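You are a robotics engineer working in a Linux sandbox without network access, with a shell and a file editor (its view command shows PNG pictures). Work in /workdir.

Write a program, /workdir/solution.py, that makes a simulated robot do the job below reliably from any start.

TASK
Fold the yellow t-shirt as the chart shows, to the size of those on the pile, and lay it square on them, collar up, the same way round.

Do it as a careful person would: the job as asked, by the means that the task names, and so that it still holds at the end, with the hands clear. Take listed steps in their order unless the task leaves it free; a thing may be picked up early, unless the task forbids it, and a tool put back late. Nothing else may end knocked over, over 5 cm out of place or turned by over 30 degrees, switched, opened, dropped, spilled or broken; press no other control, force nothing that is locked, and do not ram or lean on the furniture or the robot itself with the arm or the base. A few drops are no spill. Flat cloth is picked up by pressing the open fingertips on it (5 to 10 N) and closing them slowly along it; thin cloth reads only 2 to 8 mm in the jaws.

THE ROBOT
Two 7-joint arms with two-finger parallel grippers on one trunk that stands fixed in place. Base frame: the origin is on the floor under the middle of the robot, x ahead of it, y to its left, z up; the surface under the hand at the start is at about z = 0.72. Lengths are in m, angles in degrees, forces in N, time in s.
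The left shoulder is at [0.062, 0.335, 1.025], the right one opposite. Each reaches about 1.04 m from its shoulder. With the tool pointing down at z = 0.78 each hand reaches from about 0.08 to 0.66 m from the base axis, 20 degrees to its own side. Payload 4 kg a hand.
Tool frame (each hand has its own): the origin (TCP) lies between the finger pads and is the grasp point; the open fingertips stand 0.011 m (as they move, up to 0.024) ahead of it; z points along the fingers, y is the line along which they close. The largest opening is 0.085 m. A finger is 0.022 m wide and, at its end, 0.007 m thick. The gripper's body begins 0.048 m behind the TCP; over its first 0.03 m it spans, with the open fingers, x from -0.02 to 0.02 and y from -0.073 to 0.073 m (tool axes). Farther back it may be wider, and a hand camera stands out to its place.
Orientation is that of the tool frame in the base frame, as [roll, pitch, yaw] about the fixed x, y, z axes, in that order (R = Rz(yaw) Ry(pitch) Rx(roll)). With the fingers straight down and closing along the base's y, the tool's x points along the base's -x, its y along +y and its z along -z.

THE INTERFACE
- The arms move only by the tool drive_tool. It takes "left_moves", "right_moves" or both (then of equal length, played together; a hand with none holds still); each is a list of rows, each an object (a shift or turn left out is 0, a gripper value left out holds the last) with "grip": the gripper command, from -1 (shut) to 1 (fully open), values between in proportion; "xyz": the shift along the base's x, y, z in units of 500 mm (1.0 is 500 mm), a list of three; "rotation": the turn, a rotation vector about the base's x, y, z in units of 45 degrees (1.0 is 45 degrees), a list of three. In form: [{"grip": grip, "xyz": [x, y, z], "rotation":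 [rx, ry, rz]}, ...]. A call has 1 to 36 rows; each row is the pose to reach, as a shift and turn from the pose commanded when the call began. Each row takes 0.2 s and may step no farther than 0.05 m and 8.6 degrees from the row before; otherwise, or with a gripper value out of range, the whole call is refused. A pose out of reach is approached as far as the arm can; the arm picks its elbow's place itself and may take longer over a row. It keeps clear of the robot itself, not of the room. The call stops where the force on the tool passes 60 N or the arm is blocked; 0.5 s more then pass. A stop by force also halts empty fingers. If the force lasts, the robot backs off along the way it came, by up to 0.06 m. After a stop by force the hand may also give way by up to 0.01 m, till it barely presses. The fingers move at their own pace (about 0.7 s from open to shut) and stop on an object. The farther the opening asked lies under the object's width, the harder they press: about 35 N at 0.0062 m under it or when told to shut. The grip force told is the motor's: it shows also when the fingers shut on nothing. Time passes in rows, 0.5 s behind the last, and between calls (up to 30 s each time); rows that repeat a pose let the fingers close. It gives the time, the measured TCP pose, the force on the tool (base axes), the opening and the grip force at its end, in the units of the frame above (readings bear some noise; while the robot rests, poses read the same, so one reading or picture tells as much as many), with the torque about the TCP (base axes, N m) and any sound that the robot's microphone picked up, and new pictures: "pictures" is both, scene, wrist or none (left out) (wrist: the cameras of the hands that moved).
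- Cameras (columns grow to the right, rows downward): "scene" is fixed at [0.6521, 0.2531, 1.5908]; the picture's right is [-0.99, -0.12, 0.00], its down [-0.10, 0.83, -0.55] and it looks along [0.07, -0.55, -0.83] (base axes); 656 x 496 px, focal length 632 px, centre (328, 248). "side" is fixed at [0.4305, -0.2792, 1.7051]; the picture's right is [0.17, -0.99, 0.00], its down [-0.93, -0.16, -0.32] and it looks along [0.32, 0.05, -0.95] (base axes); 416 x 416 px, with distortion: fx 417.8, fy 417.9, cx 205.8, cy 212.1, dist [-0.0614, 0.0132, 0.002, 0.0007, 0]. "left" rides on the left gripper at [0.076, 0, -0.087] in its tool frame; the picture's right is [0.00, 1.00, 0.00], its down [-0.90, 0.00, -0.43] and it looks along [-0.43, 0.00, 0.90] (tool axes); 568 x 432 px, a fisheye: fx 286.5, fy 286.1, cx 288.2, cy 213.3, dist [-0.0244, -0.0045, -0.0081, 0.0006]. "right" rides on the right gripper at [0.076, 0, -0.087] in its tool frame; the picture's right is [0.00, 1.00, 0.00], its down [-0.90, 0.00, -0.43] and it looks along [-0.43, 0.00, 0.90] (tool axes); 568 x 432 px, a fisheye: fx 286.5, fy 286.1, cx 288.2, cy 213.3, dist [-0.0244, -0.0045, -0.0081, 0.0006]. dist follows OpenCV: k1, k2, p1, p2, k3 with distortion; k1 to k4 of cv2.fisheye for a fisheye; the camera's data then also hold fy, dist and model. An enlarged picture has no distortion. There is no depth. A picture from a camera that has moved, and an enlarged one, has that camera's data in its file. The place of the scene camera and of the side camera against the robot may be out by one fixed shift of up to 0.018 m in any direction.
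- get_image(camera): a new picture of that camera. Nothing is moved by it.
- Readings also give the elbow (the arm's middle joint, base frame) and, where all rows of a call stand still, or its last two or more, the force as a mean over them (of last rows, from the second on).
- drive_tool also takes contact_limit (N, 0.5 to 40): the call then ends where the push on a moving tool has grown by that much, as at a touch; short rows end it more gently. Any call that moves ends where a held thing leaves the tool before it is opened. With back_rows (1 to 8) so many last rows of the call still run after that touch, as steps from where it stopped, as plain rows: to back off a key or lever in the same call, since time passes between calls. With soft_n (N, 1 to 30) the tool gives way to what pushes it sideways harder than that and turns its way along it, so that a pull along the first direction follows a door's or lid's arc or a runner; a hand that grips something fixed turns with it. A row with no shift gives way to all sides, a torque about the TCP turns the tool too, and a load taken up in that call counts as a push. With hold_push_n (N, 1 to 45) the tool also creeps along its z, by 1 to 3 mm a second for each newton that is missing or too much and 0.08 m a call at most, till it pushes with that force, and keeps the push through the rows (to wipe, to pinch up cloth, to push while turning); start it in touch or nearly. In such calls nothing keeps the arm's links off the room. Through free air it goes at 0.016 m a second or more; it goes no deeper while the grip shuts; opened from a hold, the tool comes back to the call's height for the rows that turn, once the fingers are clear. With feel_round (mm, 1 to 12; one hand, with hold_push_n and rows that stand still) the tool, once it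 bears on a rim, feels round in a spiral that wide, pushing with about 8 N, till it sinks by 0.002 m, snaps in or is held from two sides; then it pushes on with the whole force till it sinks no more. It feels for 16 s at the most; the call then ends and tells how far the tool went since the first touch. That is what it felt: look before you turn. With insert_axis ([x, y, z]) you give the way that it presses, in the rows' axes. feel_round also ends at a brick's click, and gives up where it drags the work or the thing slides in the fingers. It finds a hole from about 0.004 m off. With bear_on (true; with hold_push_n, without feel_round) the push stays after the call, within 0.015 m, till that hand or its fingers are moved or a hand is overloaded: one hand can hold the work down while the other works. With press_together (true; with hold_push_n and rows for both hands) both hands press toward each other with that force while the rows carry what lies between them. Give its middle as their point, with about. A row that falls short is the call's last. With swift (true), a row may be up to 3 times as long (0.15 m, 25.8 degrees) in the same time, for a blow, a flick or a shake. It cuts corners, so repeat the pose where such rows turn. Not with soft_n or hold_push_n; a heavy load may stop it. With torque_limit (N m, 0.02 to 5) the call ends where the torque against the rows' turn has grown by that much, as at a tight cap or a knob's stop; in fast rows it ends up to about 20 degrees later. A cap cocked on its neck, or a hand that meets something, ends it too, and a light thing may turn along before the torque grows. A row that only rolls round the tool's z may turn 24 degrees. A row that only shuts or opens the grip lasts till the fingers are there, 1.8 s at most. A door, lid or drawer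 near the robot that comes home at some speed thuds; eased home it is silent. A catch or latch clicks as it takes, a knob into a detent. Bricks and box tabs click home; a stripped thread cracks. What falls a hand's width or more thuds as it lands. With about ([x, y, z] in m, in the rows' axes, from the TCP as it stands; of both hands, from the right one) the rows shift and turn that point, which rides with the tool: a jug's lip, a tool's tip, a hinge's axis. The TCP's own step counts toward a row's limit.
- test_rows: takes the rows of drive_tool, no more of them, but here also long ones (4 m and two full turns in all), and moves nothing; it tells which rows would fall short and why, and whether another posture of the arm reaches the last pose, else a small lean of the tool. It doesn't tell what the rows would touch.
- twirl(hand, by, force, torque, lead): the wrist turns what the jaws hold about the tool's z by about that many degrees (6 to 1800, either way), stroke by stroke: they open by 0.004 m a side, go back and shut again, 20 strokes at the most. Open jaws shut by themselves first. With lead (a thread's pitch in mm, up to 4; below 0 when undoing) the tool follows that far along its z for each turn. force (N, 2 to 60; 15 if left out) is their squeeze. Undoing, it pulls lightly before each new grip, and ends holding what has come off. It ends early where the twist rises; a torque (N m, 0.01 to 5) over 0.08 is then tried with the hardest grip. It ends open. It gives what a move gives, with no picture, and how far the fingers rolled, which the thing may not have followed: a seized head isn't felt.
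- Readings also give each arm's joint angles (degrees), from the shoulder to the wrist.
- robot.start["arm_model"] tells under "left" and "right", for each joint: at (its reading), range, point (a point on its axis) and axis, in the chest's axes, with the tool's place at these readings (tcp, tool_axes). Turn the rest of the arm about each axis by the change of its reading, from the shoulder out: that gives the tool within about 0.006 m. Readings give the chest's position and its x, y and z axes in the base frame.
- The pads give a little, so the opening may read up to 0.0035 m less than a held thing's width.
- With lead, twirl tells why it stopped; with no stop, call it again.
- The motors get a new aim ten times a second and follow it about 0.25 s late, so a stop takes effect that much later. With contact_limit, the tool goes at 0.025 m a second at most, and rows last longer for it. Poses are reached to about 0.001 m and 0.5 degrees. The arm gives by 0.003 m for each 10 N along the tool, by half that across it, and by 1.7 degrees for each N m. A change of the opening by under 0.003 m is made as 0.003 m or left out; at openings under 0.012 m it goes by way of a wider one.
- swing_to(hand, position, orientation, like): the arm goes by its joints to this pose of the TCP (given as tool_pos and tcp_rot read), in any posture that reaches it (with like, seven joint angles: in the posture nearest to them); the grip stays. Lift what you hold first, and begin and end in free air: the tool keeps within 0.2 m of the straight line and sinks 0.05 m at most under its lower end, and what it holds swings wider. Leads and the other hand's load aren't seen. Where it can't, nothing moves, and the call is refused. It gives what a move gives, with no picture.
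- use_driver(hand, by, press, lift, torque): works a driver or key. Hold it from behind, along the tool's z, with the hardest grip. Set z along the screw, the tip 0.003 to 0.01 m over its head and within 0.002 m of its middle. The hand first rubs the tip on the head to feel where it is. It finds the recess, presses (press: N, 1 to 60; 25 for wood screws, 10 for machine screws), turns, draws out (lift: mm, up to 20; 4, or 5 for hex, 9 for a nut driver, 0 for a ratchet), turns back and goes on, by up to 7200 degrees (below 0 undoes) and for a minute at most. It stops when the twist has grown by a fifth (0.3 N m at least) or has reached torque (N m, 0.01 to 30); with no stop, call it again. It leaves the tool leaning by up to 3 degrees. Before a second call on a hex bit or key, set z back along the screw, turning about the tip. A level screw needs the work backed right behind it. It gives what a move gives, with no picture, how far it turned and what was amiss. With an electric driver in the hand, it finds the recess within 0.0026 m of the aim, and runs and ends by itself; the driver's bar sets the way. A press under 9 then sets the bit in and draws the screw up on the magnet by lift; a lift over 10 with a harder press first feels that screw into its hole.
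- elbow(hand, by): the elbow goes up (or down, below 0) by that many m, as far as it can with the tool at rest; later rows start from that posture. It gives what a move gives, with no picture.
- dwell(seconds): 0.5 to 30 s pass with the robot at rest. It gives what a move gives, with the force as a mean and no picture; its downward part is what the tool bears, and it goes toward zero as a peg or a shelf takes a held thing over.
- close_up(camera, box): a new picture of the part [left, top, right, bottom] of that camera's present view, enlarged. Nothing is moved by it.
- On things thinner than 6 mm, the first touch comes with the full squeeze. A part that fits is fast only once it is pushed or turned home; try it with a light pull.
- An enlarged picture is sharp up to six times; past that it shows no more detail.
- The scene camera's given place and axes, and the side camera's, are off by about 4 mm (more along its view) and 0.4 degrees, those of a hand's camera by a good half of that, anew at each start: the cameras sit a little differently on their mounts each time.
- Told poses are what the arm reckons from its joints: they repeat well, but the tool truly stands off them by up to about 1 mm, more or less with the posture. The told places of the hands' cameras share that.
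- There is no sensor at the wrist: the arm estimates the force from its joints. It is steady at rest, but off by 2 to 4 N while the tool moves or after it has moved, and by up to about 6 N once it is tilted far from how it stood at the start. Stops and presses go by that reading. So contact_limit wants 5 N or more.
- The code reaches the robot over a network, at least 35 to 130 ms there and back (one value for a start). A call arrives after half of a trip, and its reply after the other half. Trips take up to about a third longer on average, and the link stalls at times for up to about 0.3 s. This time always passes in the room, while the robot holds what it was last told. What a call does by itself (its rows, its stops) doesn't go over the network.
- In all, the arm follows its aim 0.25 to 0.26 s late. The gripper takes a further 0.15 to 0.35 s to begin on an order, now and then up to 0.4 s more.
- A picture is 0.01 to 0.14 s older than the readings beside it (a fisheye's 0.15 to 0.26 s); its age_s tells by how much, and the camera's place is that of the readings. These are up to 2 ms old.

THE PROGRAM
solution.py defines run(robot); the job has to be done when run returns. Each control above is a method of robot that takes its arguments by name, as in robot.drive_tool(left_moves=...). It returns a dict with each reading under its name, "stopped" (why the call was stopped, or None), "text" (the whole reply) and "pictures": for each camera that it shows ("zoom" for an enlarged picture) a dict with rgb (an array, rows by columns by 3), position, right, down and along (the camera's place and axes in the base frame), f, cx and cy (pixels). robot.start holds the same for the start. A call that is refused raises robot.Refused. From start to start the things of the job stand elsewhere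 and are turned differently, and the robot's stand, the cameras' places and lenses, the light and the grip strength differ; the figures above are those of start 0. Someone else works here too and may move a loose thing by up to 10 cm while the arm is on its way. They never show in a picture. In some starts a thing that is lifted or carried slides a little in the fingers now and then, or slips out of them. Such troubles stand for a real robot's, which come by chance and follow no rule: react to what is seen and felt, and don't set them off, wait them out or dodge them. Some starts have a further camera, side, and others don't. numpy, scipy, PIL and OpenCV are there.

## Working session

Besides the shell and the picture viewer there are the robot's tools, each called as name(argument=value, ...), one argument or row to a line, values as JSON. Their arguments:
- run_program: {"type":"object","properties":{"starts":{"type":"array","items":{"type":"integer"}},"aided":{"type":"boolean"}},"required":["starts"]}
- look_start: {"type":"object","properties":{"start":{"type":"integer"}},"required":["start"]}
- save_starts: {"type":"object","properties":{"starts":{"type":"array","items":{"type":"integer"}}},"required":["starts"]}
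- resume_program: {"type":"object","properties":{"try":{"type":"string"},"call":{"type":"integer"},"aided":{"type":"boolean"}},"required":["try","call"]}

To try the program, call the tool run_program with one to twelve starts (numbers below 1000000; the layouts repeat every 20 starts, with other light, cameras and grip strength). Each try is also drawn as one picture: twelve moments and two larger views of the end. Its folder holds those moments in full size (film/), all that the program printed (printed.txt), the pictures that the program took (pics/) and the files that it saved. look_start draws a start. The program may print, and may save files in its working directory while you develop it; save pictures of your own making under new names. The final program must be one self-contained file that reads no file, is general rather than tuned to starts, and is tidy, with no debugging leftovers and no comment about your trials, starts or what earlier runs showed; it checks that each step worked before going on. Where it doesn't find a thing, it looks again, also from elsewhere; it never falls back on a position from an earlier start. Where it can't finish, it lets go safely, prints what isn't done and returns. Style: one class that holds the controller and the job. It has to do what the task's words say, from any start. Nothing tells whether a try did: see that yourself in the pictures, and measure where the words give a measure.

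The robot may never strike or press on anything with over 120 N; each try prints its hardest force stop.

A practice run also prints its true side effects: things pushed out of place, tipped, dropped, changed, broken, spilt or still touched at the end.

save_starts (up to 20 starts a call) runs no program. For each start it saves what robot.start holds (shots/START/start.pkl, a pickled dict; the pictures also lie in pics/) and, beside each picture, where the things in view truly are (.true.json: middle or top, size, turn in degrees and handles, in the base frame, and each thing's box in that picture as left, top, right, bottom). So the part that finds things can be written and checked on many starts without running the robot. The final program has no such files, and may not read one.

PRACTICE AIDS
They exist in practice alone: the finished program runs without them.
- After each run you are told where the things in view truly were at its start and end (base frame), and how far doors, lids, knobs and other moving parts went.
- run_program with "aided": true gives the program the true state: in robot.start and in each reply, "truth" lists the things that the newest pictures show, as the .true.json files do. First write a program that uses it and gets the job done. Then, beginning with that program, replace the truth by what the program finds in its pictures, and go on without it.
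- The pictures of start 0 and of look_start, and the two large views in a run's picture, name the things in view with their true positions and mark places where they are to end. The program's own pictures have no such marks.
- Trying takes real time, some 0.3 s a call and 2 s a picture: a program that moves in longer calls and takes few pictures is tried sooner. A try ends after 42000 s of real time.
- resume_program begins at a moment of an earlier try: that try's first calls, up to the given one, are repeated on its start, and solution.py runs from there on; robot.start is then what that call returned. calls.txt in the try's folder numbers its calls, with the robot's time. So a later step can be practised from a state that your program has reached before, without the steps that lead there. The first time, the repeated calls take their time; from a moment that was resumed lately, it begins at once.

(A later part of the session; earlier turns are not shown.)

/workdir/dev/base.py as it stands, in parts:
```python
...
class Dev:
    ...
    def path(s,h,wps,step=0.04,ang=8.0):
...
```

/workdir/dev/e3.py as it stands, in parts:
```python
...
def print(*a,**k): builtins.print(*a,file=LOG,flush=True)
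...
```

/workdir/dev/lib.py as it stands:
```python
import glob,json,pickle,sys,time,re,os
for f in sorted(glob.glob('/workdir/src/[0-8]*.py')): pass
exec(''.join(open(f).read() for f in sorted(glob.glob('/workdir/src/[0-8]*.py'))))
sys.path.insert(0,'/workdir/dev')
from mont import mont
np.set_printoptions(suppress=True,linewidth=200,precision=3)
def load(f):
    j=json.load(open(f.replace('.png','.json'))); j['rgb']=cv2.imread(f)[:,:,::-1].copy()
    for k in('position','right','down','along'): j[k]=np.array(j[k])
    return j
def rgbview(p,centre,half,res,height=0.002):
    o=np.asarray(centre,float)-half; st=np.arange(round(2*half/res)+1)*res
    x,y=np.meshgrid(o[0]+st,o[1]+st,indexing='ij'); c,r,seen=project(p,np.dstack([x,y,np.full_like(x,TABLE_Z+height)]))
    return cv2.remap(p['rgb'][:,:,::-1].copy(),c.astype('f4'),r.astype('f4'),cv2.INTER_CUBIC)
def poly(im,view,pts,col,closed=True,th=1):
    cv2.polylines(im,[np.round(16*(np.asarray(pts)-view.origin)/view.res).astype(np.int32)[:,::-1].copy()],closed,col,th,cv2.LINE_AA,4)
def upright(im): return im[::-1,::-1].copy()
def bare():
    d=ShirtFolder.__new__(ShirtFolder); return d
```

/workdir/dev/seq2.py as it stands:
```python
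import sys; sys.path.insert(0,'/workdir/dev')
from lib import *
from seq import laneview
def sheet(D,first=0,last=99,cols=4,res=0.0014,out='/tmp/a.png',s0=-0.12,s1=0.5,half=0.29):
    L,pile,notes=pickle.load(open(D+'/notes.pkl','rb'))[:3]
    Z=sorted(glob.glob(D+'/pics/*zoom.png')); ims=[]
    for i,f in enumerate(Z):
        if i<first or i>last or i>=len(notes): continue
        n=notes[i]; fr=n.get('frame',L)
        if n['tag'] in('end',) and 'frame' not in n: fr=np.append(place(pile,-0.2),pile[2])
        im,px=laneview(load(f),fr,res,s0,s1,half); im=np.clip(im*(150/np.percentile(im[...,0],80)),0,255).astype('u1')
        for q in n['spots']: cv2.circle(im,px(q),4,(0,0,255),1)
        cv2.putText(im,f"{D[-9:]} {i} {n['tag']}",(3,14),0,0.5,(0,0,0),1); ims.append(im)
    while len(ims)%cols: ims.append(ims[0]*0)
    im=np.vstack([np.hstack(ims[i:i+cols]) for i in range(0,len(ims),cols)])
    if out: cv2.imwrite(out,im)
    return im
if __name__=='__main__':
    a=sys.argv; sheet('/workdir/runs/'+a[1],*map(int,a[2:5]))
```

```bash
cd /workdir; for n in 7 0 10 19 27 20 1 30; do echo == $n; grep "HALF\|FIT\|SETB\|STRIP\|PACKET\|Error\|Setback\|!!" runs/013_start$n/log.txt | cut -c1-170; done; python3 dev/seq2.py 013_start27 1 99 4
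```

```text
== 7
  !! ['(.765,.252,1.208)', '(.793,-.147,1.208)'] stopped in row 1 (right hand): the force on the tool changed by as much as was asked; the commanded pose now lies on the 
  !! ['(.763,.292,1.208)', '(.796,-.187,1.208)'] stopped in row 2 (right hand): the force on the tool changed by as much as was asked; the commanded pose now lies on the 
HALF 0.174
SETBACK the cloth is not in the fingers
  !! ['(.768,.222,1.207)', '(.791,-.117,1.207)'] stopped in row 2 (right hand): the force on the tool changed by as much as was asked; the commanded pose now lies on the 
HALF 0.149
  !! ['(.500,.182,.782)', '(.520,-.115,.785)'] stopped in row 19 (right hand): the held thing left the tool; the commanded pose is now the measured one | left joints allo
SETBACK stopped in row 19 (right hand): the held thing left the tool; the commanded pose is now the measured one
HALF 0.162
FIT (-.062,.031) -9.682189757930523 rms 0.0216
SETBACK the cloth is not in the fingers
FIT (-.063,.039) -10.315891598744662 rms 0.0083
STRIP (.193,-.004) -12.315891598744662 0.3685422682721452 0.13626241081912024
PACKET (.093,.011) -16.315891598744663 0.2851431847714205 0.1481136530681663
  !! ['(.622,.052,.724)'] stopped in row 2 (left hand): the force on the tool changed by as much as was asked; the commanded pose now lies on the row's line, as far along
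PACKET (.644,.000,190.000) 0.291333951435489 0.15229018853638182
    raise Setback("the cloth is not in the fingers")
<run_path>.Setback: the cloth is not in the fingers
== 0
  !! ['(.770,.200,1.208)', '(.770,-.200,1.208)'] stopped in row 1 (right hand): the force on the tool changed by as much as was asked; the commanded pose now lies on the 
  !! ['(.770,.240,1.208)', '(.770,-.240,1.208)'] stopped in row 2 (right hand): the force on the tool changed by as much as was asked; the commanded pose now lies on the 
HALF 0.182
  !! ['(.770,.170,1.207)', '(.770,-.170,1.207)'] stopped in row 1 (right hand): the force on the tool changed by as much as was asked; the commanded pose now lies on the 
HALF 0.153
FIT (-.035,-.024) 8.041445247618842 rms 0.0086
  !! ['(.771,.253,.735)', '(.837,-.210,.735)'] stopped in row 3 (right hand): the force on the tool changed by as much as was asked; the commanded pose now lies on the ro
FIT (-.040,-.058) 22.190052163494286 rms 0.0179
SETBACK the cloth is not in the fingers
SETBACK the cloth is not in the fingers
STRIP (.163,.070) 22.190052163494286 0.3816451246041468 0.243973902962185
PACKET (.096,.049) 22.690052163494286 0.24776087810592587 0.25123234456652555
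PACKET (.631,.012,151.500) 0.23964834470266938 0.2231912737277575
== 10
  !! ['(.765,.350,1.208)', '(.765,-.050,1.208)'] stopped in row 2 (right hand): the force on the tool changed by as much as was asked; the commanded pose now lies on the 
  !! ['(.765,.390,1.208)', '(.765,-.090,1.208)'] stopped in row 2 (right hand): the held thing left the tool; the commanded pose is now the measured one | left joints all
SETBACK the cloth is not in the fingers
  !! ['(.765,.350,1.208)', '(.765,-.050,1.208)'] stopped in row 2 (left hand): the force on the tool changed by as much as was asked; the commanded pose now lies on the r
HALF 0.232
SETBACK the cloth is not in the fingers
    raise Setback('not spread')
<run_path>.Setback: not spread
== 19
  !! ['(.755,.415,1.208)', '(.755,.015,1.208)'] stopped in row 2 (left hand): the force on the tool changed by as much as was asked; the commanded pose now lies on the ro
  !! ['(.755,.455,1.208)', '(.755,-.025,1.208)'] stopped in row 2 (right hand): the force on the tool changed by as much as was asked; the commanded pose now lies on the 
HALF 0.209
  !! ['(.755,.385,1.207)', '(.755,.045,1.207)'] stopped in row 1 (right hand): the force on the tool changed by as much as was asked; the commanded pose now lies on the r
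HALF 0.148
FIT (-.017,-.011) 5.595008379098681 rms 0.0065
FIT (-.021,-.008) 5.1561077214268245 rms 0.0078
STRIP (.215,.012) 5.1561077214268245 0.4044924035449229 0.17099546265989612
PACKET (.147,.019) 8.156107721426824 0.20510266776609515 0.17297312711796634
  !! ['(.652,.234,.724)'] stopped in row 2 (left hand): the force on the tool changed by as much as was asked; the commanded pose now lies on the row's line, as far along
PACKET (.644,.112,166.000) 0.2092665835929863 0.17484765991368315
== 27
  !! ['(.765,.257,1.208)', '(.793,-.142,1.208)'] stopped in row 2 (left hand): the force on the tool changed by as much as was asked; the commanded pose now lies on the r
  !! ['(.763,.297,1.208)', '(.796,-.182,1.208)'] stopped in row 2 (left hand): the force on the tool changed by as much as was asked; the commanded pose now lies on the r
HALF 0.167
  !! ['(.768,.227,1.207)', '(.791,-.112,1.207)'] stopped in row 1 (left hand): the force on the tool changed by as much as was asked; the commanded pose now lies on the r
HALF 0.151
FIT (-.026,.003) 0.14298947796013906 rms 0.0033
FIT (-.029,-.000) 0.8164603386192386 rms 0.0030
STRIP (.196,.002) -0.1835396613807614 0.4184500310286964 0.14870586339968253
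PACKET (.131,.004) -0.1835396613807614 0.22394688749805397 0.1506372504680663
  !! ['(.660,.053,.724)'] stopped in row 2 (left hand): the force on the tool changed by as much as was asked; the commanded pose now lies on the row's line, as far along
PACKET (.626,.007,175.500) 0.22545329167550737 0.15091458355272344
== 20
  !! ['(.770,.200,1.208)', '(.770,-.200,1.208)'] stopped in row 2 (left hand): the force on the tool changed by as much as was asked; the commanded pose now lies on the r
  !! ['(.770,.240,1.208)', '(.770,-.240,1.208)'] stopped in row 3 (left hand): the force on the tool changed by as much as was asked; the commanded pose now lies on the r
HALF 0.208
  !! ['(.770,.170,1.207)', '(.770,-.170,1.207)'] stopped in row 1 (left hand): the force on the tool changed by as much as was asked; the commanded pose now lies on the r
HALF 0.145
FIT (-.020,.002) 4.103041810847896 rms 0.0063
FIT (-.024,.004) 3.826984428130649 rms 0.0078
STRIP (.205,.012) 4.326984428130649 0.41889208243472226 0.15300498951859975
PACKET (.144,.001) 3.3269844281306487 0.21593975957620964 0.16960359489766832
  !! ['(.664,.001,.724)'] stopped in row 2 (left hand): the force on the tool changed by as much as was asked; the commanded pose now lies on the row's line, as far along
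PACKET (.644,-.000,171.000) 0.22029435708452416 0.17013436444544597
== 1
  !! ['(.760,-.049,1.209)', '(.870,-.433,1.210)'] stopped in row 2 (left hand): the force on the tool changed by as much as was asked; the commanded pose now lies on the 
  !! ['(.749,-.010,1.208)', '(.881,-.472,1.211)'] stopped in row 3 (left hand): the force on the tool changed by as much as was asked; the commanded pose now lies on the 
HALF 0.225
  !! ['(.768,-.078,1.209)', '(.862,-.405,1.207)'] stopped in row 1 (left hand): the force on the tool changed by as much as was asked; the commanded pose now lies on the 
HALF 0.137
FIT (-.028,.004) -1.8278954659845592 rms 0.0061
FIT (-.035,-.014) 1.3394036695574414 rms 0.0085
STRIP (.205,-.003) 0.3394036695574414 0.38425296388598457 0.16325968534045057
PACKET (.123,-.001) -0.1605963304425586 0.22680310699389838 0.16462285105120547
  !! ['(.693,-.277,.724)'] stopped in row 2 (right hand): the force on the tool changed by as much as was asked; the commanded pose now lies on the row's line, as far alo
PACKET (.636,-.243,182.000) 0.23181770985286645 0.16765667231344203
== 30
  !! ['(.765,.365,1.208)', '(.765,-.035,1.208)'] stopped in row 2 (right hand): the force on the tool changed by as much as was asked; the commanded pose now lies on the 
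  !! ['(.765,.405,1.208)', '(.765,-.075,1.208)'] stopped in row 3 (left hand): the force on the tool changed by as much as was asked; the commanded pose now lies on the r
HALF 0.190
  !! ['(.765,.335,1.208)', '(.765,-.005,1.208)'] stopped in row 1 (left hand): the force on the tool changed by as much as was asked; the commanded pose now lies on the r
HALF 0.160
FIT (-.037,.004) 4.743113889560702 rms 0.0062
FIT (-.053,.002) 7.571051121247751 rms 0.0101
STRIP (.188,.023) 2.571051121247751 0.3739846636168815 0.1713756035559377
PACKET (.105,.031) 3.571051121247751 0.22183292587004053 0.16921422490307417
  !! ['(.620,.196,.724)'] stopped in row 2 (left hand): the force on the tool changed by as much as was asked; the commanded pose now lies on the row's line, as far along
  !! ['(.636,.014,.774)'] stopped in row 2 (left hand): the held thing left the tool; the commanded pose is now the measured one | left joints allow a turn about the tool
    raise Setback(self.reply["stopped"] or "an arm fell short")
<run_path>.Setback: stopped in row 2 (left hand): the held thing left the tool; the commanded pose is now the measured one
```

View /tmp/a.png

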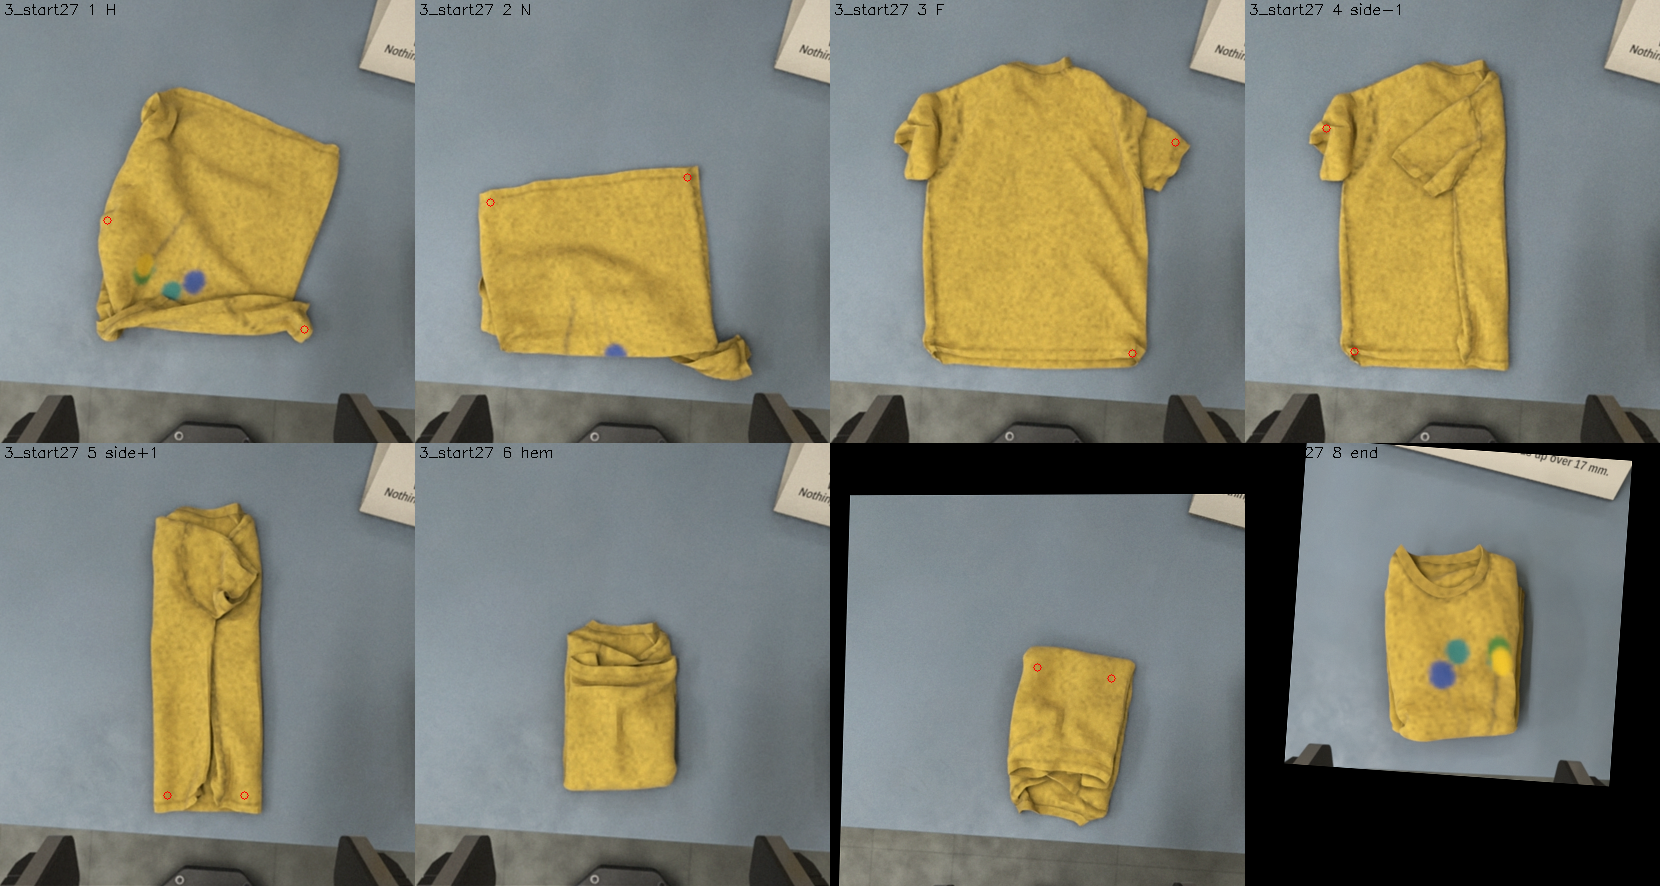

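```bash
cd /workdir; cat > dev/multi.py <<'E'
import sys; sys.path.insert(0,'/workdir/dev')
from seq2 import *
def multi(run,starts,first=1,cols=8,res=0.0022,out='/tmp/a.png',**k):
    rows=[]
    for n in starts:
        im=sheet(f'/workdir/runs/{run}_start{n}',first,99,cols,res,None,**k); rows.append(im)
    cv2.imwrite(out,np.vstack(rows))
if __name__=='__main__': multi(sys.argv[1],sys.argv[2].split(','),*map(int,sys.argv[3:5]))
E
python3 dev/multi.py 013 19,20,1,30 1 7
```

```text
(no output)
```

View /tmp/a.png

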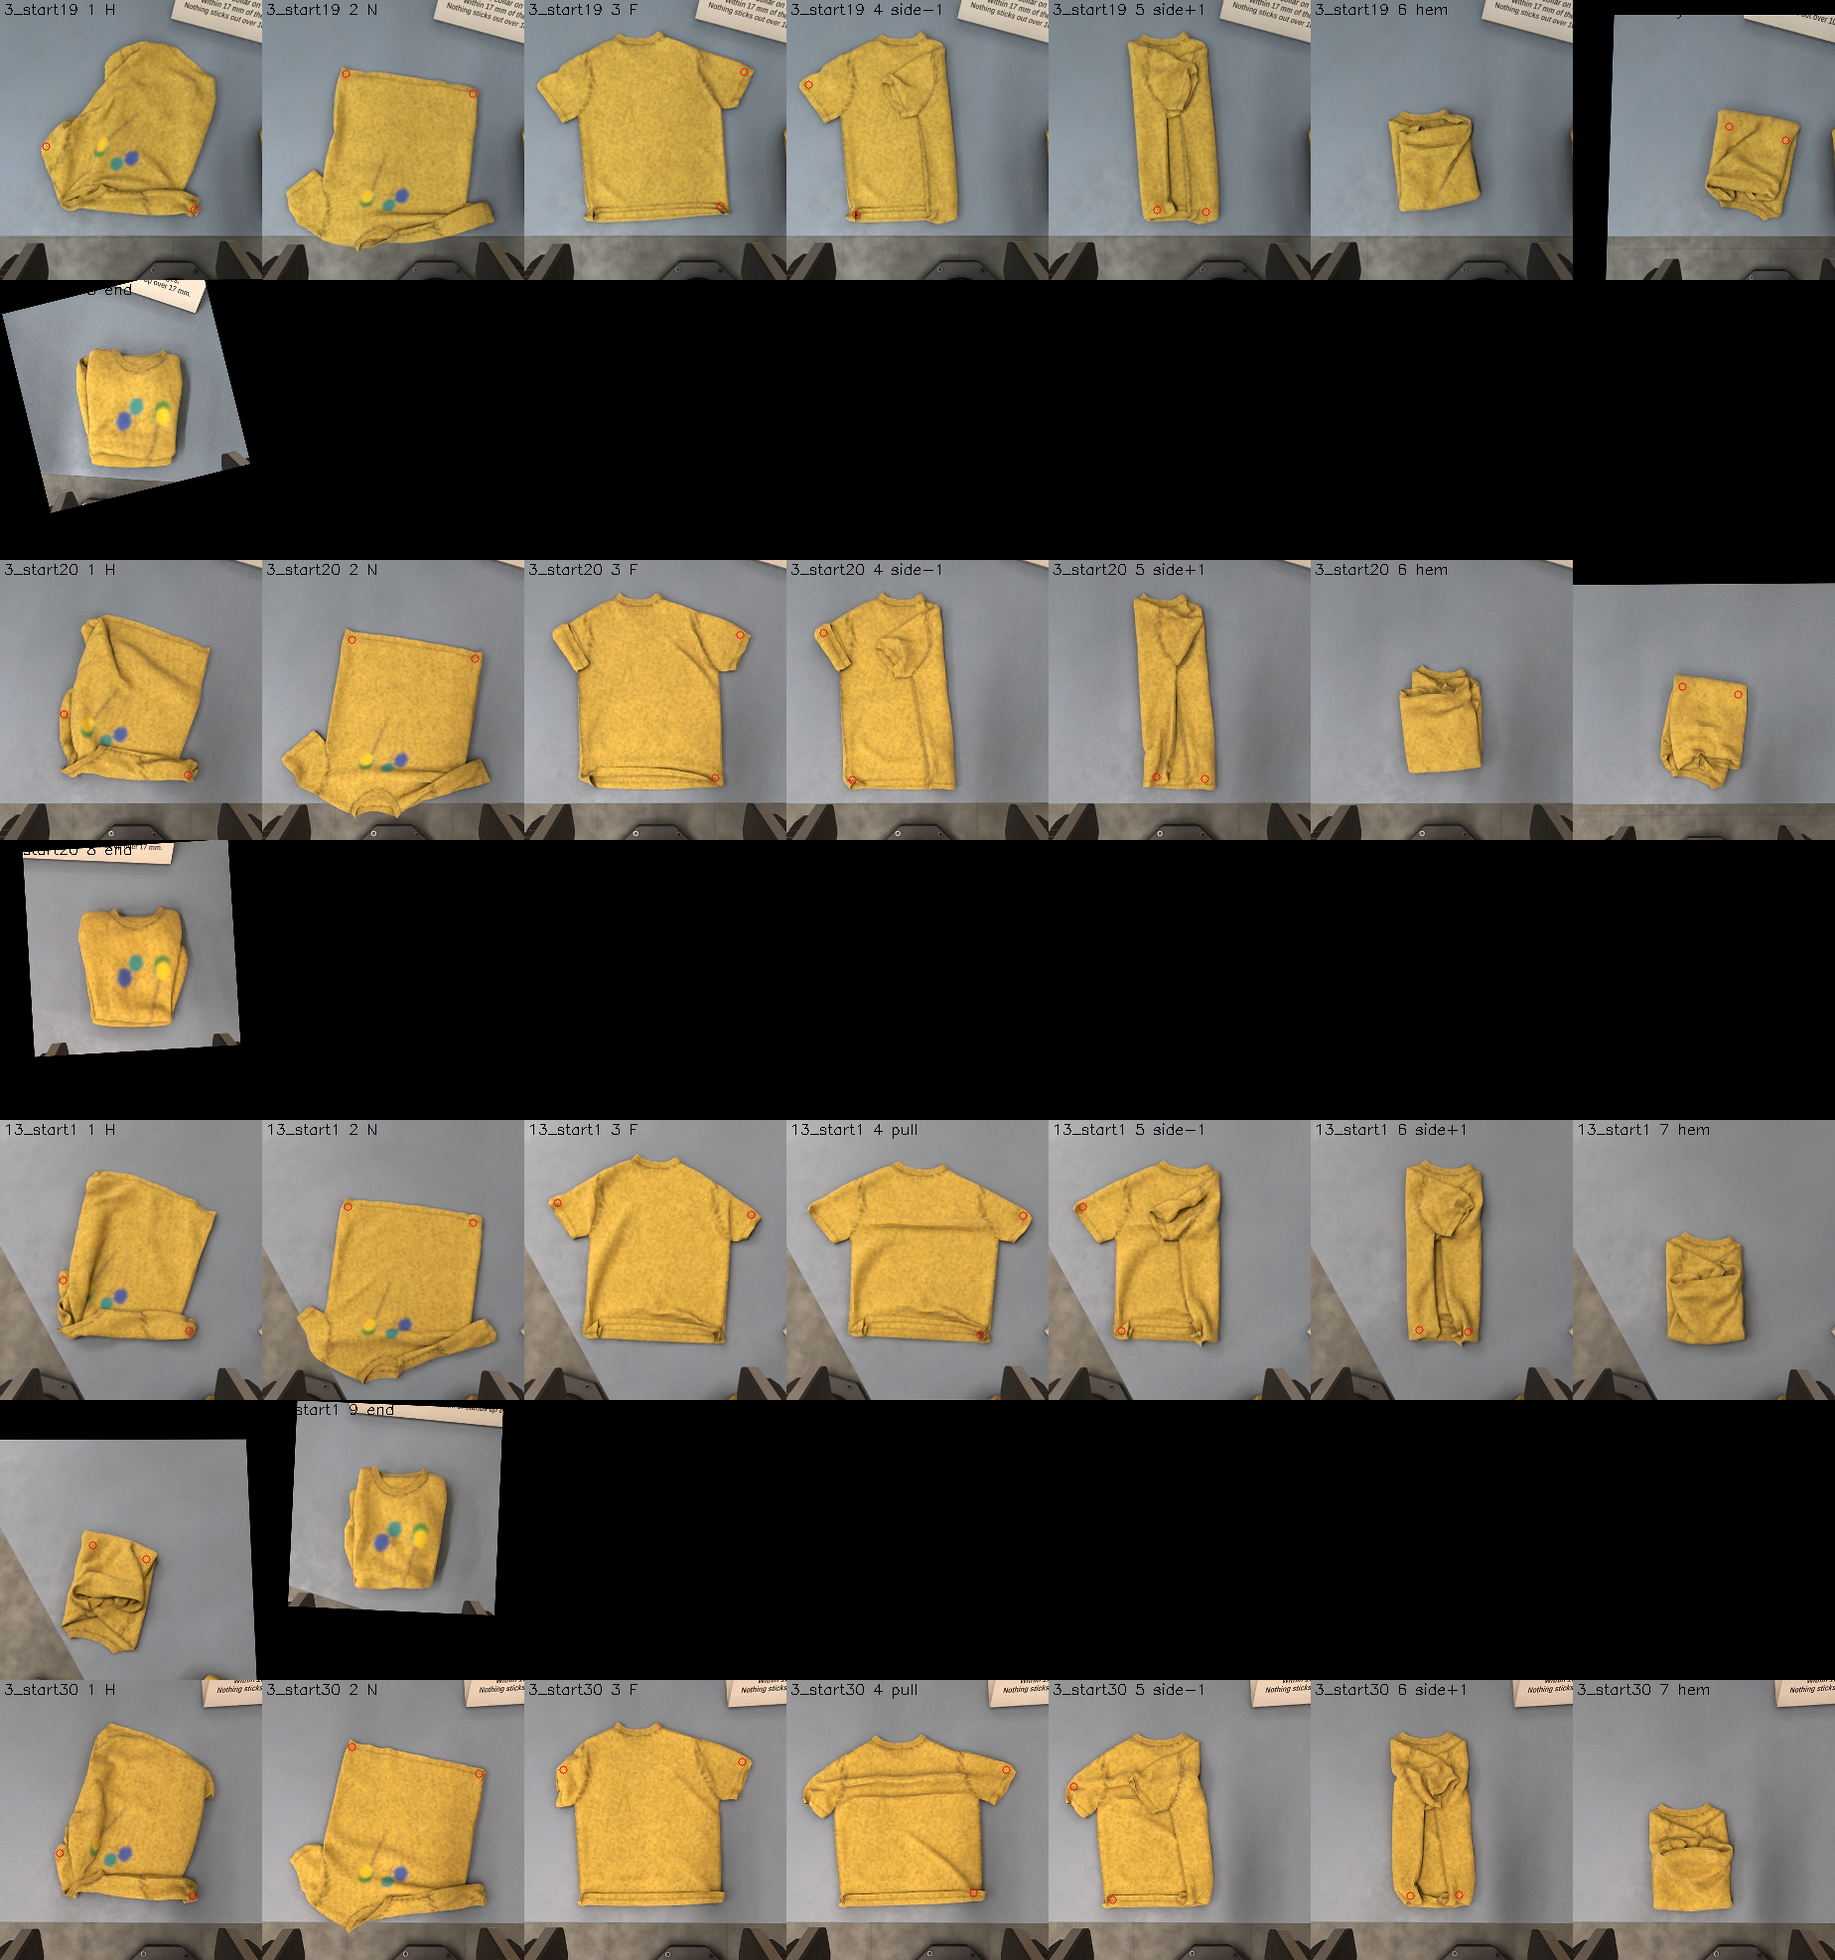

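```bash
cd /workdir; python3 dev/multi.py 013 7,0,10 0 7;  cut -c1-250 runs/013_start10/log.txt | grep -v "^swing\|^look"
```

```text
survey 3r 3s t=18 L(.636,.176,1.098) F(-1,2,0) w85.2 J(8,11,-8,101,5,23,-4) e0.33 R(.634,-.168,1.097) F(0,0,3) w85.2 J(9,11,-8,101,4,23,-3) e-0.32
PILE (.669,-.324,-11.146) EDGE (.481,-.014,.013) LANE (.515,.150,.000) (.079,.113,.153,.039,.061) SHIRT (.686,-.057)
TRUTH heap open 0.24 top 0.793 own ['(.187,-.211)', '(.163,-.148)', '(.148,-.109)', '(.223,-.285)'] neck (.190,-.088)
GRIPS r f40 s(8,6) l f-0 s(10,-0)
approach 12r 52s t=24 R(.749,-.141,.752) F(2,-0,2) w39.9 J(8,65,-15,51,11,56,21) e-0.28 L(.673,.074,.752) F(-1,1,2) w40.5 J(25,56,0,68,6,46,-28) e0.19
pinch 9r 150s t=27 R(.749,-.138,.726) F(-1,2,6) w6.5 J(8,67,-15,51,11,54,21) e-0.28 L(.676,.074,.728) F(0,-1,6) w4.1 J(24,59,0,68,6,44,-27) e0.19
hold_up 16r 180s t=31 L(.765,.256,1.210) F(-1,0,-1) w2.7 J(-11,26,-20,58,-4,55,18) e0.37 R(.764,.045,1.211) F(2,1,1) w5.3 J(28,35,-6,44,14,54,-15) e-0.22
hold_up 3r 75s t=33 L(.765,.287,1.209) F(-1,-2,-0) w2.7 J(-16,26,-21,58,-6,56,23) e0.38 R(.764,.012,1.210) F(-0,4,0) w5.3 J(25,33,-7,46,12,54,-12) e-0.24
  !! ['(.765,.350,1.208)', '(.765,-.050,1.208)'] stopped in row 2 (right hand): the force on the tool changed by as much as was asked; the commanded pose now lies on the row's line, as far along as the tool got | left joints allow a turn about the to
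lay_down 30r 196s t=40 L(.520,.281,.781) F(-1,1,-0) w28.1 J(-17,36,-20,119,-0,12,22) e0.41 R(.521,.020,.780) F(1,-1,2) w28.1 J(55,41,17,109,17,6,-42) e-0.10
TRUTH H open 0.65 top 0.765 own ['(.238,-.203)', '(.353,-.000)', '(.160,.131)', '(.060,-.141)'] neck (.056,.106)
GRIPS l f-40 s(8,-6) r f0 s(10,0)
approach 12r 29s t=46 L(.708,.314,.753) F(-0,0,-0) w39.9 J(-11,57,-18,70,13,47,33) e0.40 R(.541,-.003,.753) F(-0,0,1) w40.5 J(39,48,2,87,7,37,-42) e-0.14
pinch 9r 94s t=49 L(.706,.308,.726) F(-2,1,4) w3.2 J(-11,60,-18,70,13,44,34) e0.40 R(.541,.004,.726) F(0,1,6) w2.7 J(40,51,3,88,7,33,-44) e-0.12
hold_up 15r 140s t=53 L(.765,.317,1.210) F(-1,1,-2) w3.2 J(-21,27,-25,57,-6,57,24) e0.40 R(.764,-.017,1.208) F(2,0,0) w2.0 J(24,33,-5,44,10,58,-9) e-0.24
hold_up 2r 62s t=56 L(.765,.380,1.208) F(0,1,-1) w3.2 J(-28,29,-26,54,-9,60,31) e0.43 R(.764,-.080,1.206) F(1,1,2) w0.0 J(16,29,-7,52,6,54,-3) e-0.28
  !! ['(.765,.390,1.208)', '(.765,-.090,1.208)'] stopped in row 2 (right hand): the held thing left the tool; the commanded pose is now the measured one | left joints allow a turn about the tool's z of: [170.0, -220.0] right joints allow a turn about
SETBACK the cloth is not in the fingers
let_go 13r 94s t=60 L(.595,.260,.775) F(-0,2,1) w3.2 J(-7,39,-13,115,3,2,15) e0.37 R(.596,.041,.776) F(0,0,2) w0.0 J(42,47,6,92,12,17,-30) e-0.13
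let_go 5r 41s t=63 L(.596,.260,.824) F(-0,1,1) w40.5 J(-8,33,-15,113,3,10,15) e0.37 R(.595,.040,.825) F(1,-0,2) w39.9 J(41,42,4,91,12,23,-29) e-0.15
TRUTH N open 0.26 top 0.787 own ['(.274,.138)', '(.331,.101)', '(.096,.125)', '(.183,.161)'] neck (.223,.096)
GRIPS r f0 s(36,0) l f-40 s(26,-22)
approach 17r 50s t=71 R(.597,.266,.758) F(2,0,0) w40.5 J(65,72,16,43,21,50,-74) e0.03 L(.883,.304,.756) F(-0,2,0) w39.9 J(-15,74,-24,42,-6,44,56) e0.44
pinch 9r 79s t=74 R(.598,.266,.728) F(0,1,1) w4.1 J(65,75,17,42,21,48,-75) e0.04 L(.885,.302,.733) F(0,-0,6) w6.0 J(-15,76,-24,41,-6,43,57) e0.44
hold_up 17r 133s t=78 L(.765,.286,1.210) F(0,1,-1) w5.3 J(-12,26,-14,57,-11,57,24) e0.37 R(.766,.014,1.209) F(0,0,0) w4.1 J(24,36,-10,41,12,58,-11) e-0.24
hold_up 2r 74s t=81 L(.765,.321,1.209) F(-0,-0,-0) w4.1 J(-17,26,-15,56,-13,58,29) e0.39 R(.764,-.021,1.207) F(0,2,1) w4.4 J(20,33,-10,46,11,57,-8) e-0.26
  !! ['(.765,.350,1.208)', '(.765,-.050,1.208)'] stopped in row 2 (left hand): the force on the tool changed by as much as was asked; the commanded pose now lies on the row's line, as far along as the tool got | left joints allow a turn about the too
lay_down 30r 179s t=88 L(.520,.315,.781) F(0,1,-1) w28.1 J(-22,36,-20,119,-9,14,36) e0.43 R(.521,-.015,.781) F(1,0,2) w28.1 J(53,40,18,114,12,2,-34) e-0.12
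TRUTH H open 0.61 top 0.764 own ['(.089,.214)', '(.104,.141)', '(.048,-.141)', '(.355,.078)'] neck (.205,-.131)
GRIPS r f11 s(10,2) l f-29 s(9,-5)
approach 12r 27s t=95 R(.555,-.033,.754) F(1,0,2) w40.5 J(34,47,1,90,6,34,-26) e-0.16 L(.605,.353,.753) F(-1,1,-0) w40.5 J(-12,46,-10,96,5,30,30) e0.40
pinch 9r 57s t=98 R(.552,-.028,.723) F(1,0,4) w2.0 J(34,50,1,90,5,31,-27) e-0.15 L(.606,.347,.726) F(0,-1,9) w3.6 J(-13,49,-11,96,5,28,31) e0.40
hold_up 15r 71s t=101 L(.765,.332,1.209) F(-0,1,-0) w2.7 J(-20,27,-20,56,-10,58,28) e0.40 R(.765,-.032,1.211) F(0,0,0) w2.0 J(23,32,-2,46,6,58,-6) e-0.25
hold_up 2r 56s t=104 L(.765,.390,1.206) F(-0,0,1) w2.7 J(-27,29,-21,54,-13,60,34) e0.43 R(.765,-.090,1.208) F(-0,0,-0) w2.0 J(16,28,-5,53,3,54,-0) e-0.28
HALF 0.232
lay_down 31r 135s t=112 L(.491,.383,.782) F(-0,0,-0) w27.5 J(-43,38,-29,120,-7,17,47) e0.51 R(.490,-.083,.780) F(-0,0,2) w28.1 J(42,35,10,119,3,6,-17) e-0.17
TRUTH N open 0.59 top 0.76 own ['(.023,.237)', '(.172,.039)', '(.059,-.213)', '(.306,.067)'] neck (.196,-.160)
GRIPS r f27 s(12,6) l f-63 s(14,-27)
approach 13r 13s t=119 R(.747,.006,.754) F(-1,1,1) w40.5 J(26,68,2,42,-2,56,2) e-0.16 L(.823,.221,.756) F(-0,1,2) w39.9 J(-14,76,-39,40,12,57,64) e0.43
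pinch 10r 68s t=122 R(.742,.020,.725) F(1,-2,5) w0.0 J(28,70,2,43,-2,53,1) e-0.15 L(.812,.212,.729) F(0,2,5) w2.7 J(-15,76,-39,46,12,50,64) e0.44
SETBACK the cloth is not in the fingers
let_go 5r 56s t=124 L(.811,.211,.776) F(-1,1,1) w39.9 J(-14,72,-39,46,11,54,62) e0.43 R(.741,.020,.772) F(-0,1,2) w39.9 J(28,66,2,42,-2,58,1) e-0.15
TRUTH F open 0.59 top 0.755 own ['(.024,.237)', '(.172,.039)', '(.060,-.213)', '(.303,.063)'] neck (.201,-.159)
Traceback (most recent call last):
  File "solution.py", line 941, in run
    try: trial(robot)
         ~~~~~^^^^^^^
  File "solution.py", line 920, in trial
    view,m,fr=spread(d,*V[:6])
              ~~~~~~^^^^^^^^^^
  File "solution.py", line 911, in spread
    raise Setback('not spread')
<run_path>.Setback: not spread
```

View /tmp/a.png

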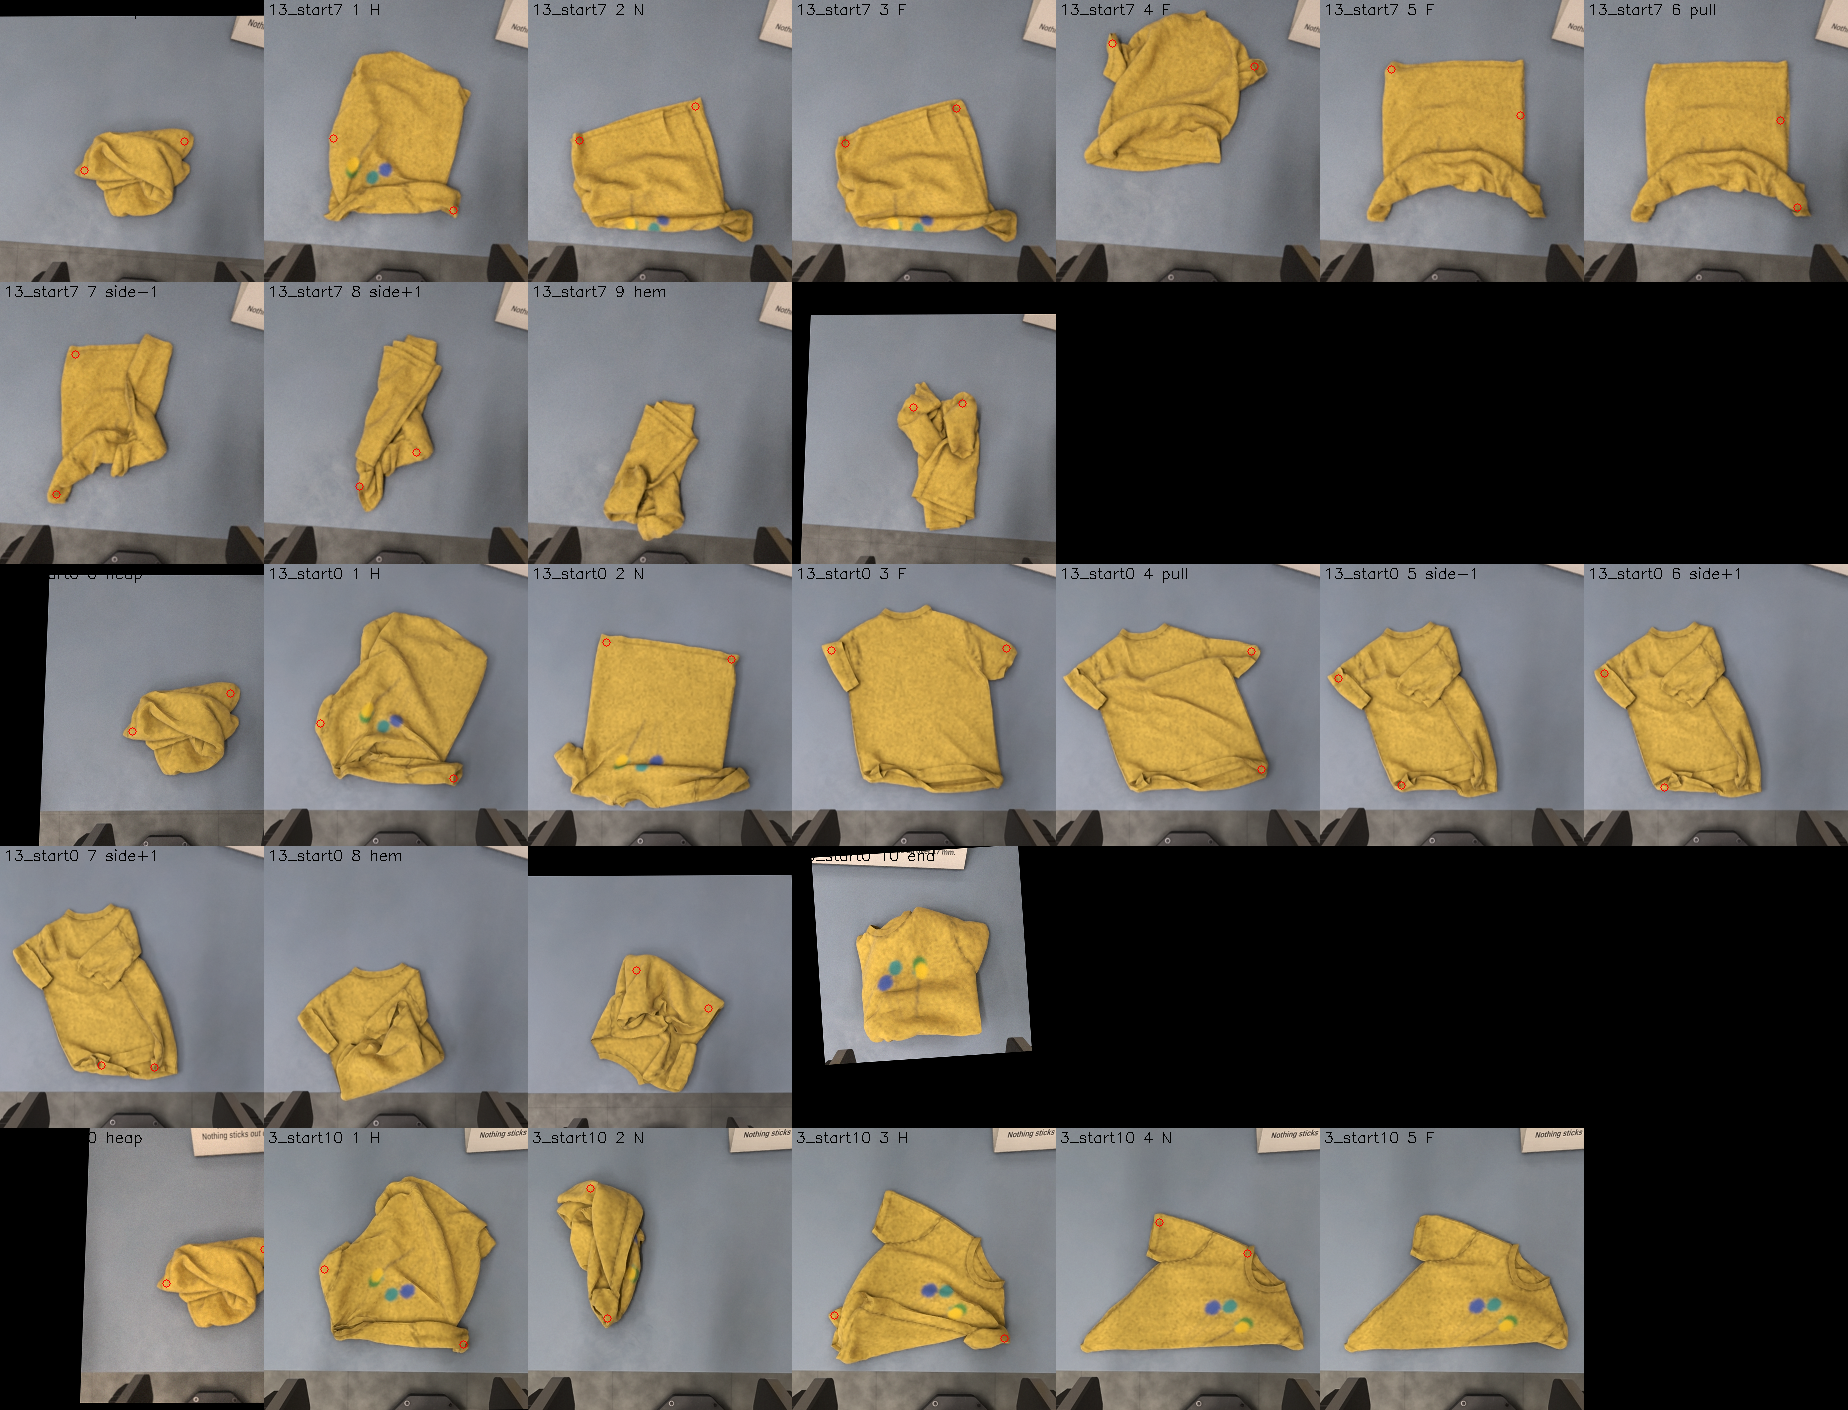

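```bash
cd /workdir; ls runs/013_start27 runs/013_start27/film; grep TRUTH runs/013_start{27,19,20,1}/log.txt | cut -c1-200 | grep -v "heap\| H \| N "; python3 - <<'E'
import cv2,glob,numpy as np
im=cv2.imread('/workdir/runs/013_start27/film.png'); print(im.shape)
E
```

```text
runs/013_start27:
calls.txt
film
film.png
log.txt
notes.pkl
pics
printed.txt
solution.py

runs/013_start27/film:
00_0s.png
01_16s.png
02_36s.png
03_50s.png
04_65s.png
05_89s.png
06_104s.png
07_126s.png
08_142s.png
09_159s.png
10_179s.png
11_190s.png
runs/013_start27/log.txt:TRUTH F open 0.89 top 0.756 own ['(-.004,-.141)', '(.012,.139)', '(.316,.194)', '(.293,-.199)'] neck (.419,-.010)
runs/013_start27/log.txt:TRUTH side-1 open 0.67 top 0.756 own ['(-.006,-.018)', '(.008,.135)', '(.316,.193)', '(.283,.067)'] neck (.419,-.010)
runs/013_start27/log.txt:TRUTH side+1 open 0.44 top 0.777 own ['(-.006,-.015)', '(.012,.006)', '(.320,-.057)', '(.287,.042)'] neck (.418,-.009)
runs/013_start27/log.txt:TRUTH hem open 0.25 top 0.77 own ['(.189,-.019)', '(.190,.018)', '(.153,-.056)', '(.122,.047)'] neck (.252,-.010)
runs/013_start27/log.txt:TRUTH yaw open 0.24 top 0.765 own ['(.041,-.018)', '(.043,-.051)', '(.087,.020)', '(.101,-.091)'] neck (-.016,-.013)
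runs/013_start27/log.txt:TRUTH end open 0.25 top 0.803 own ['(.143,-.351)', '(.145,-.413)', '(.150,-.334)', '(.098,-.441)'] neck (.214,-.376)
runs/013_start19/log.txt:TRUTH F open 0.92 top 0.744 own ['(.026,-.152)', '(.021,.136)', '(.316,.256)', '(.348,-.208)'] neck (.415,.029)
runs/013_start19/log.txt:TRUTH side-1 open 0.7 top 0.745 own ['(.017,-.015)', '(.020,.137)', '(.316,.256)', '(.320,.069)'] neck (.413,.027)
runs/013_start19/log.txt:TRUTH side+1 open 0.47 top 0.748 own ['(.017,-.013)', '(.031,.019)', '(.339,-.032)', '(.318,.065)'] neck (.413,.027)
runs/013_start19/log.txt:TRUTH hem open 0.25 top 0.762 own ['(.226,.005)', '(.199,.033)', '(.171,-.032)', '(.145,.068)'] neck (.246,.033)
runs/013_start19/log.txt:TRUTH yaw open 0.25 top 0.763 own ['(.058,-.068)', '(.077,-.100)', '(.123,-.045)', '(.116,-.151)'] neck (.033,-.083)
runs/013_start19/log.txt:TRUTH end open 0.28 top 0.798 own ['(.219,-.274)', '(.198,-.403)', '(.180,-.321)', '(.188,-.416)'] neck (.240,-.373)
runs/013_start20/log.txt:TRUTH F open 0.91 top 0.743 own ['(-.004,-.147)', '(.021,.146)', '(.352,.203)', '(.333,-.201)'] neck (.414,.034)
runs/013_start20/log.txt:TRUTH side-1 open 0.68 top 0.749 own ['(-.010,-.019)', '(.005,.144)', '(.352,.203)', '(.312,.078)'] neck (.413,.032)
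runs/013_start20/log.txt:TRUTH side+1 open 0.44 top 0.754 own ['(-.008,-.014)', '(.016,.032)', '(.362,-.044)', '(.313,.077)'] neck (.412,.032)
runs/013_start20/log.txt:TRUTH hem open 0.26 top 0.765 own ['(.223,-.006)', '(.198,.038)', '(.185,-.078)', '(.152,.048)'] neck (.251,-.003)
runs/013_start20/log.txt:TRUTH yaw open 0.25 top 0.762 own ['(.042,.014)', '(.059,-.027)', '(.093,.089)', '(.102,-.045)'] neck (.016,.027)
runs/013_start20/log.txt:TRUTH end open 0.3 top 0.802 own ['(.271,-.362)', '(.208,-.532)', '(.252,-.427)', '(.255,-.485)'] neck (.292,-.487)
runs/013_start1/log.txt:TRUTH F open 0.87 top 0.751 own ['(.018,-.133)', '(.032,.127)', '(.325,.229)', '(.283,-.211)'] neck (.412,-.006)
runs/013_start1/log.txt:TRUTH pull open 0.88 top 0.751 own ['(.018,-.140)', '(.035,.120)', '(.311,.234)', '(.280,-.234)'] neck (.396,-.009)
runs/013_start1/log.txt:TRUTH side-1 open 0.65 top 0.763 own ['(.031,-.026)', '(.030,.114)', '(.314,.227)', '(.289,.040)'] neck (.397,-.015)
runs/013_start1/log.txt:TRUTH side+1 open 0.44 top 0.763 own ['(.031,-.022)', '(.040,.023)', '(.317,-.061)', '(.288,.041)'] neck (.398,-.014)
runs/013_start1/log.txt:TRUTH hem open 0.26 top 0.77 own ['(.144,-.012)', '(.133,.027)', '(.157,-.056)', '(.124,.043)'] neck (.237,-.011)
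runs/013_start1/log.txt:TRUTH yaw open 0.27 top 0.771 own ['(.058,.058)', '(.061,.015)', '(.057,.105)', '(.066,-.000)'] neck (-.029,.083)
runs/013_start1/log.txt:TRUTH end open 0.3 top 0.803 own ['(-.175,-.149)', '(-.224,-.216)', '(-.174,-.177)', '(-.252,-.223)'] neck (-.146,-.256)
(1000, 1280, 3)
```

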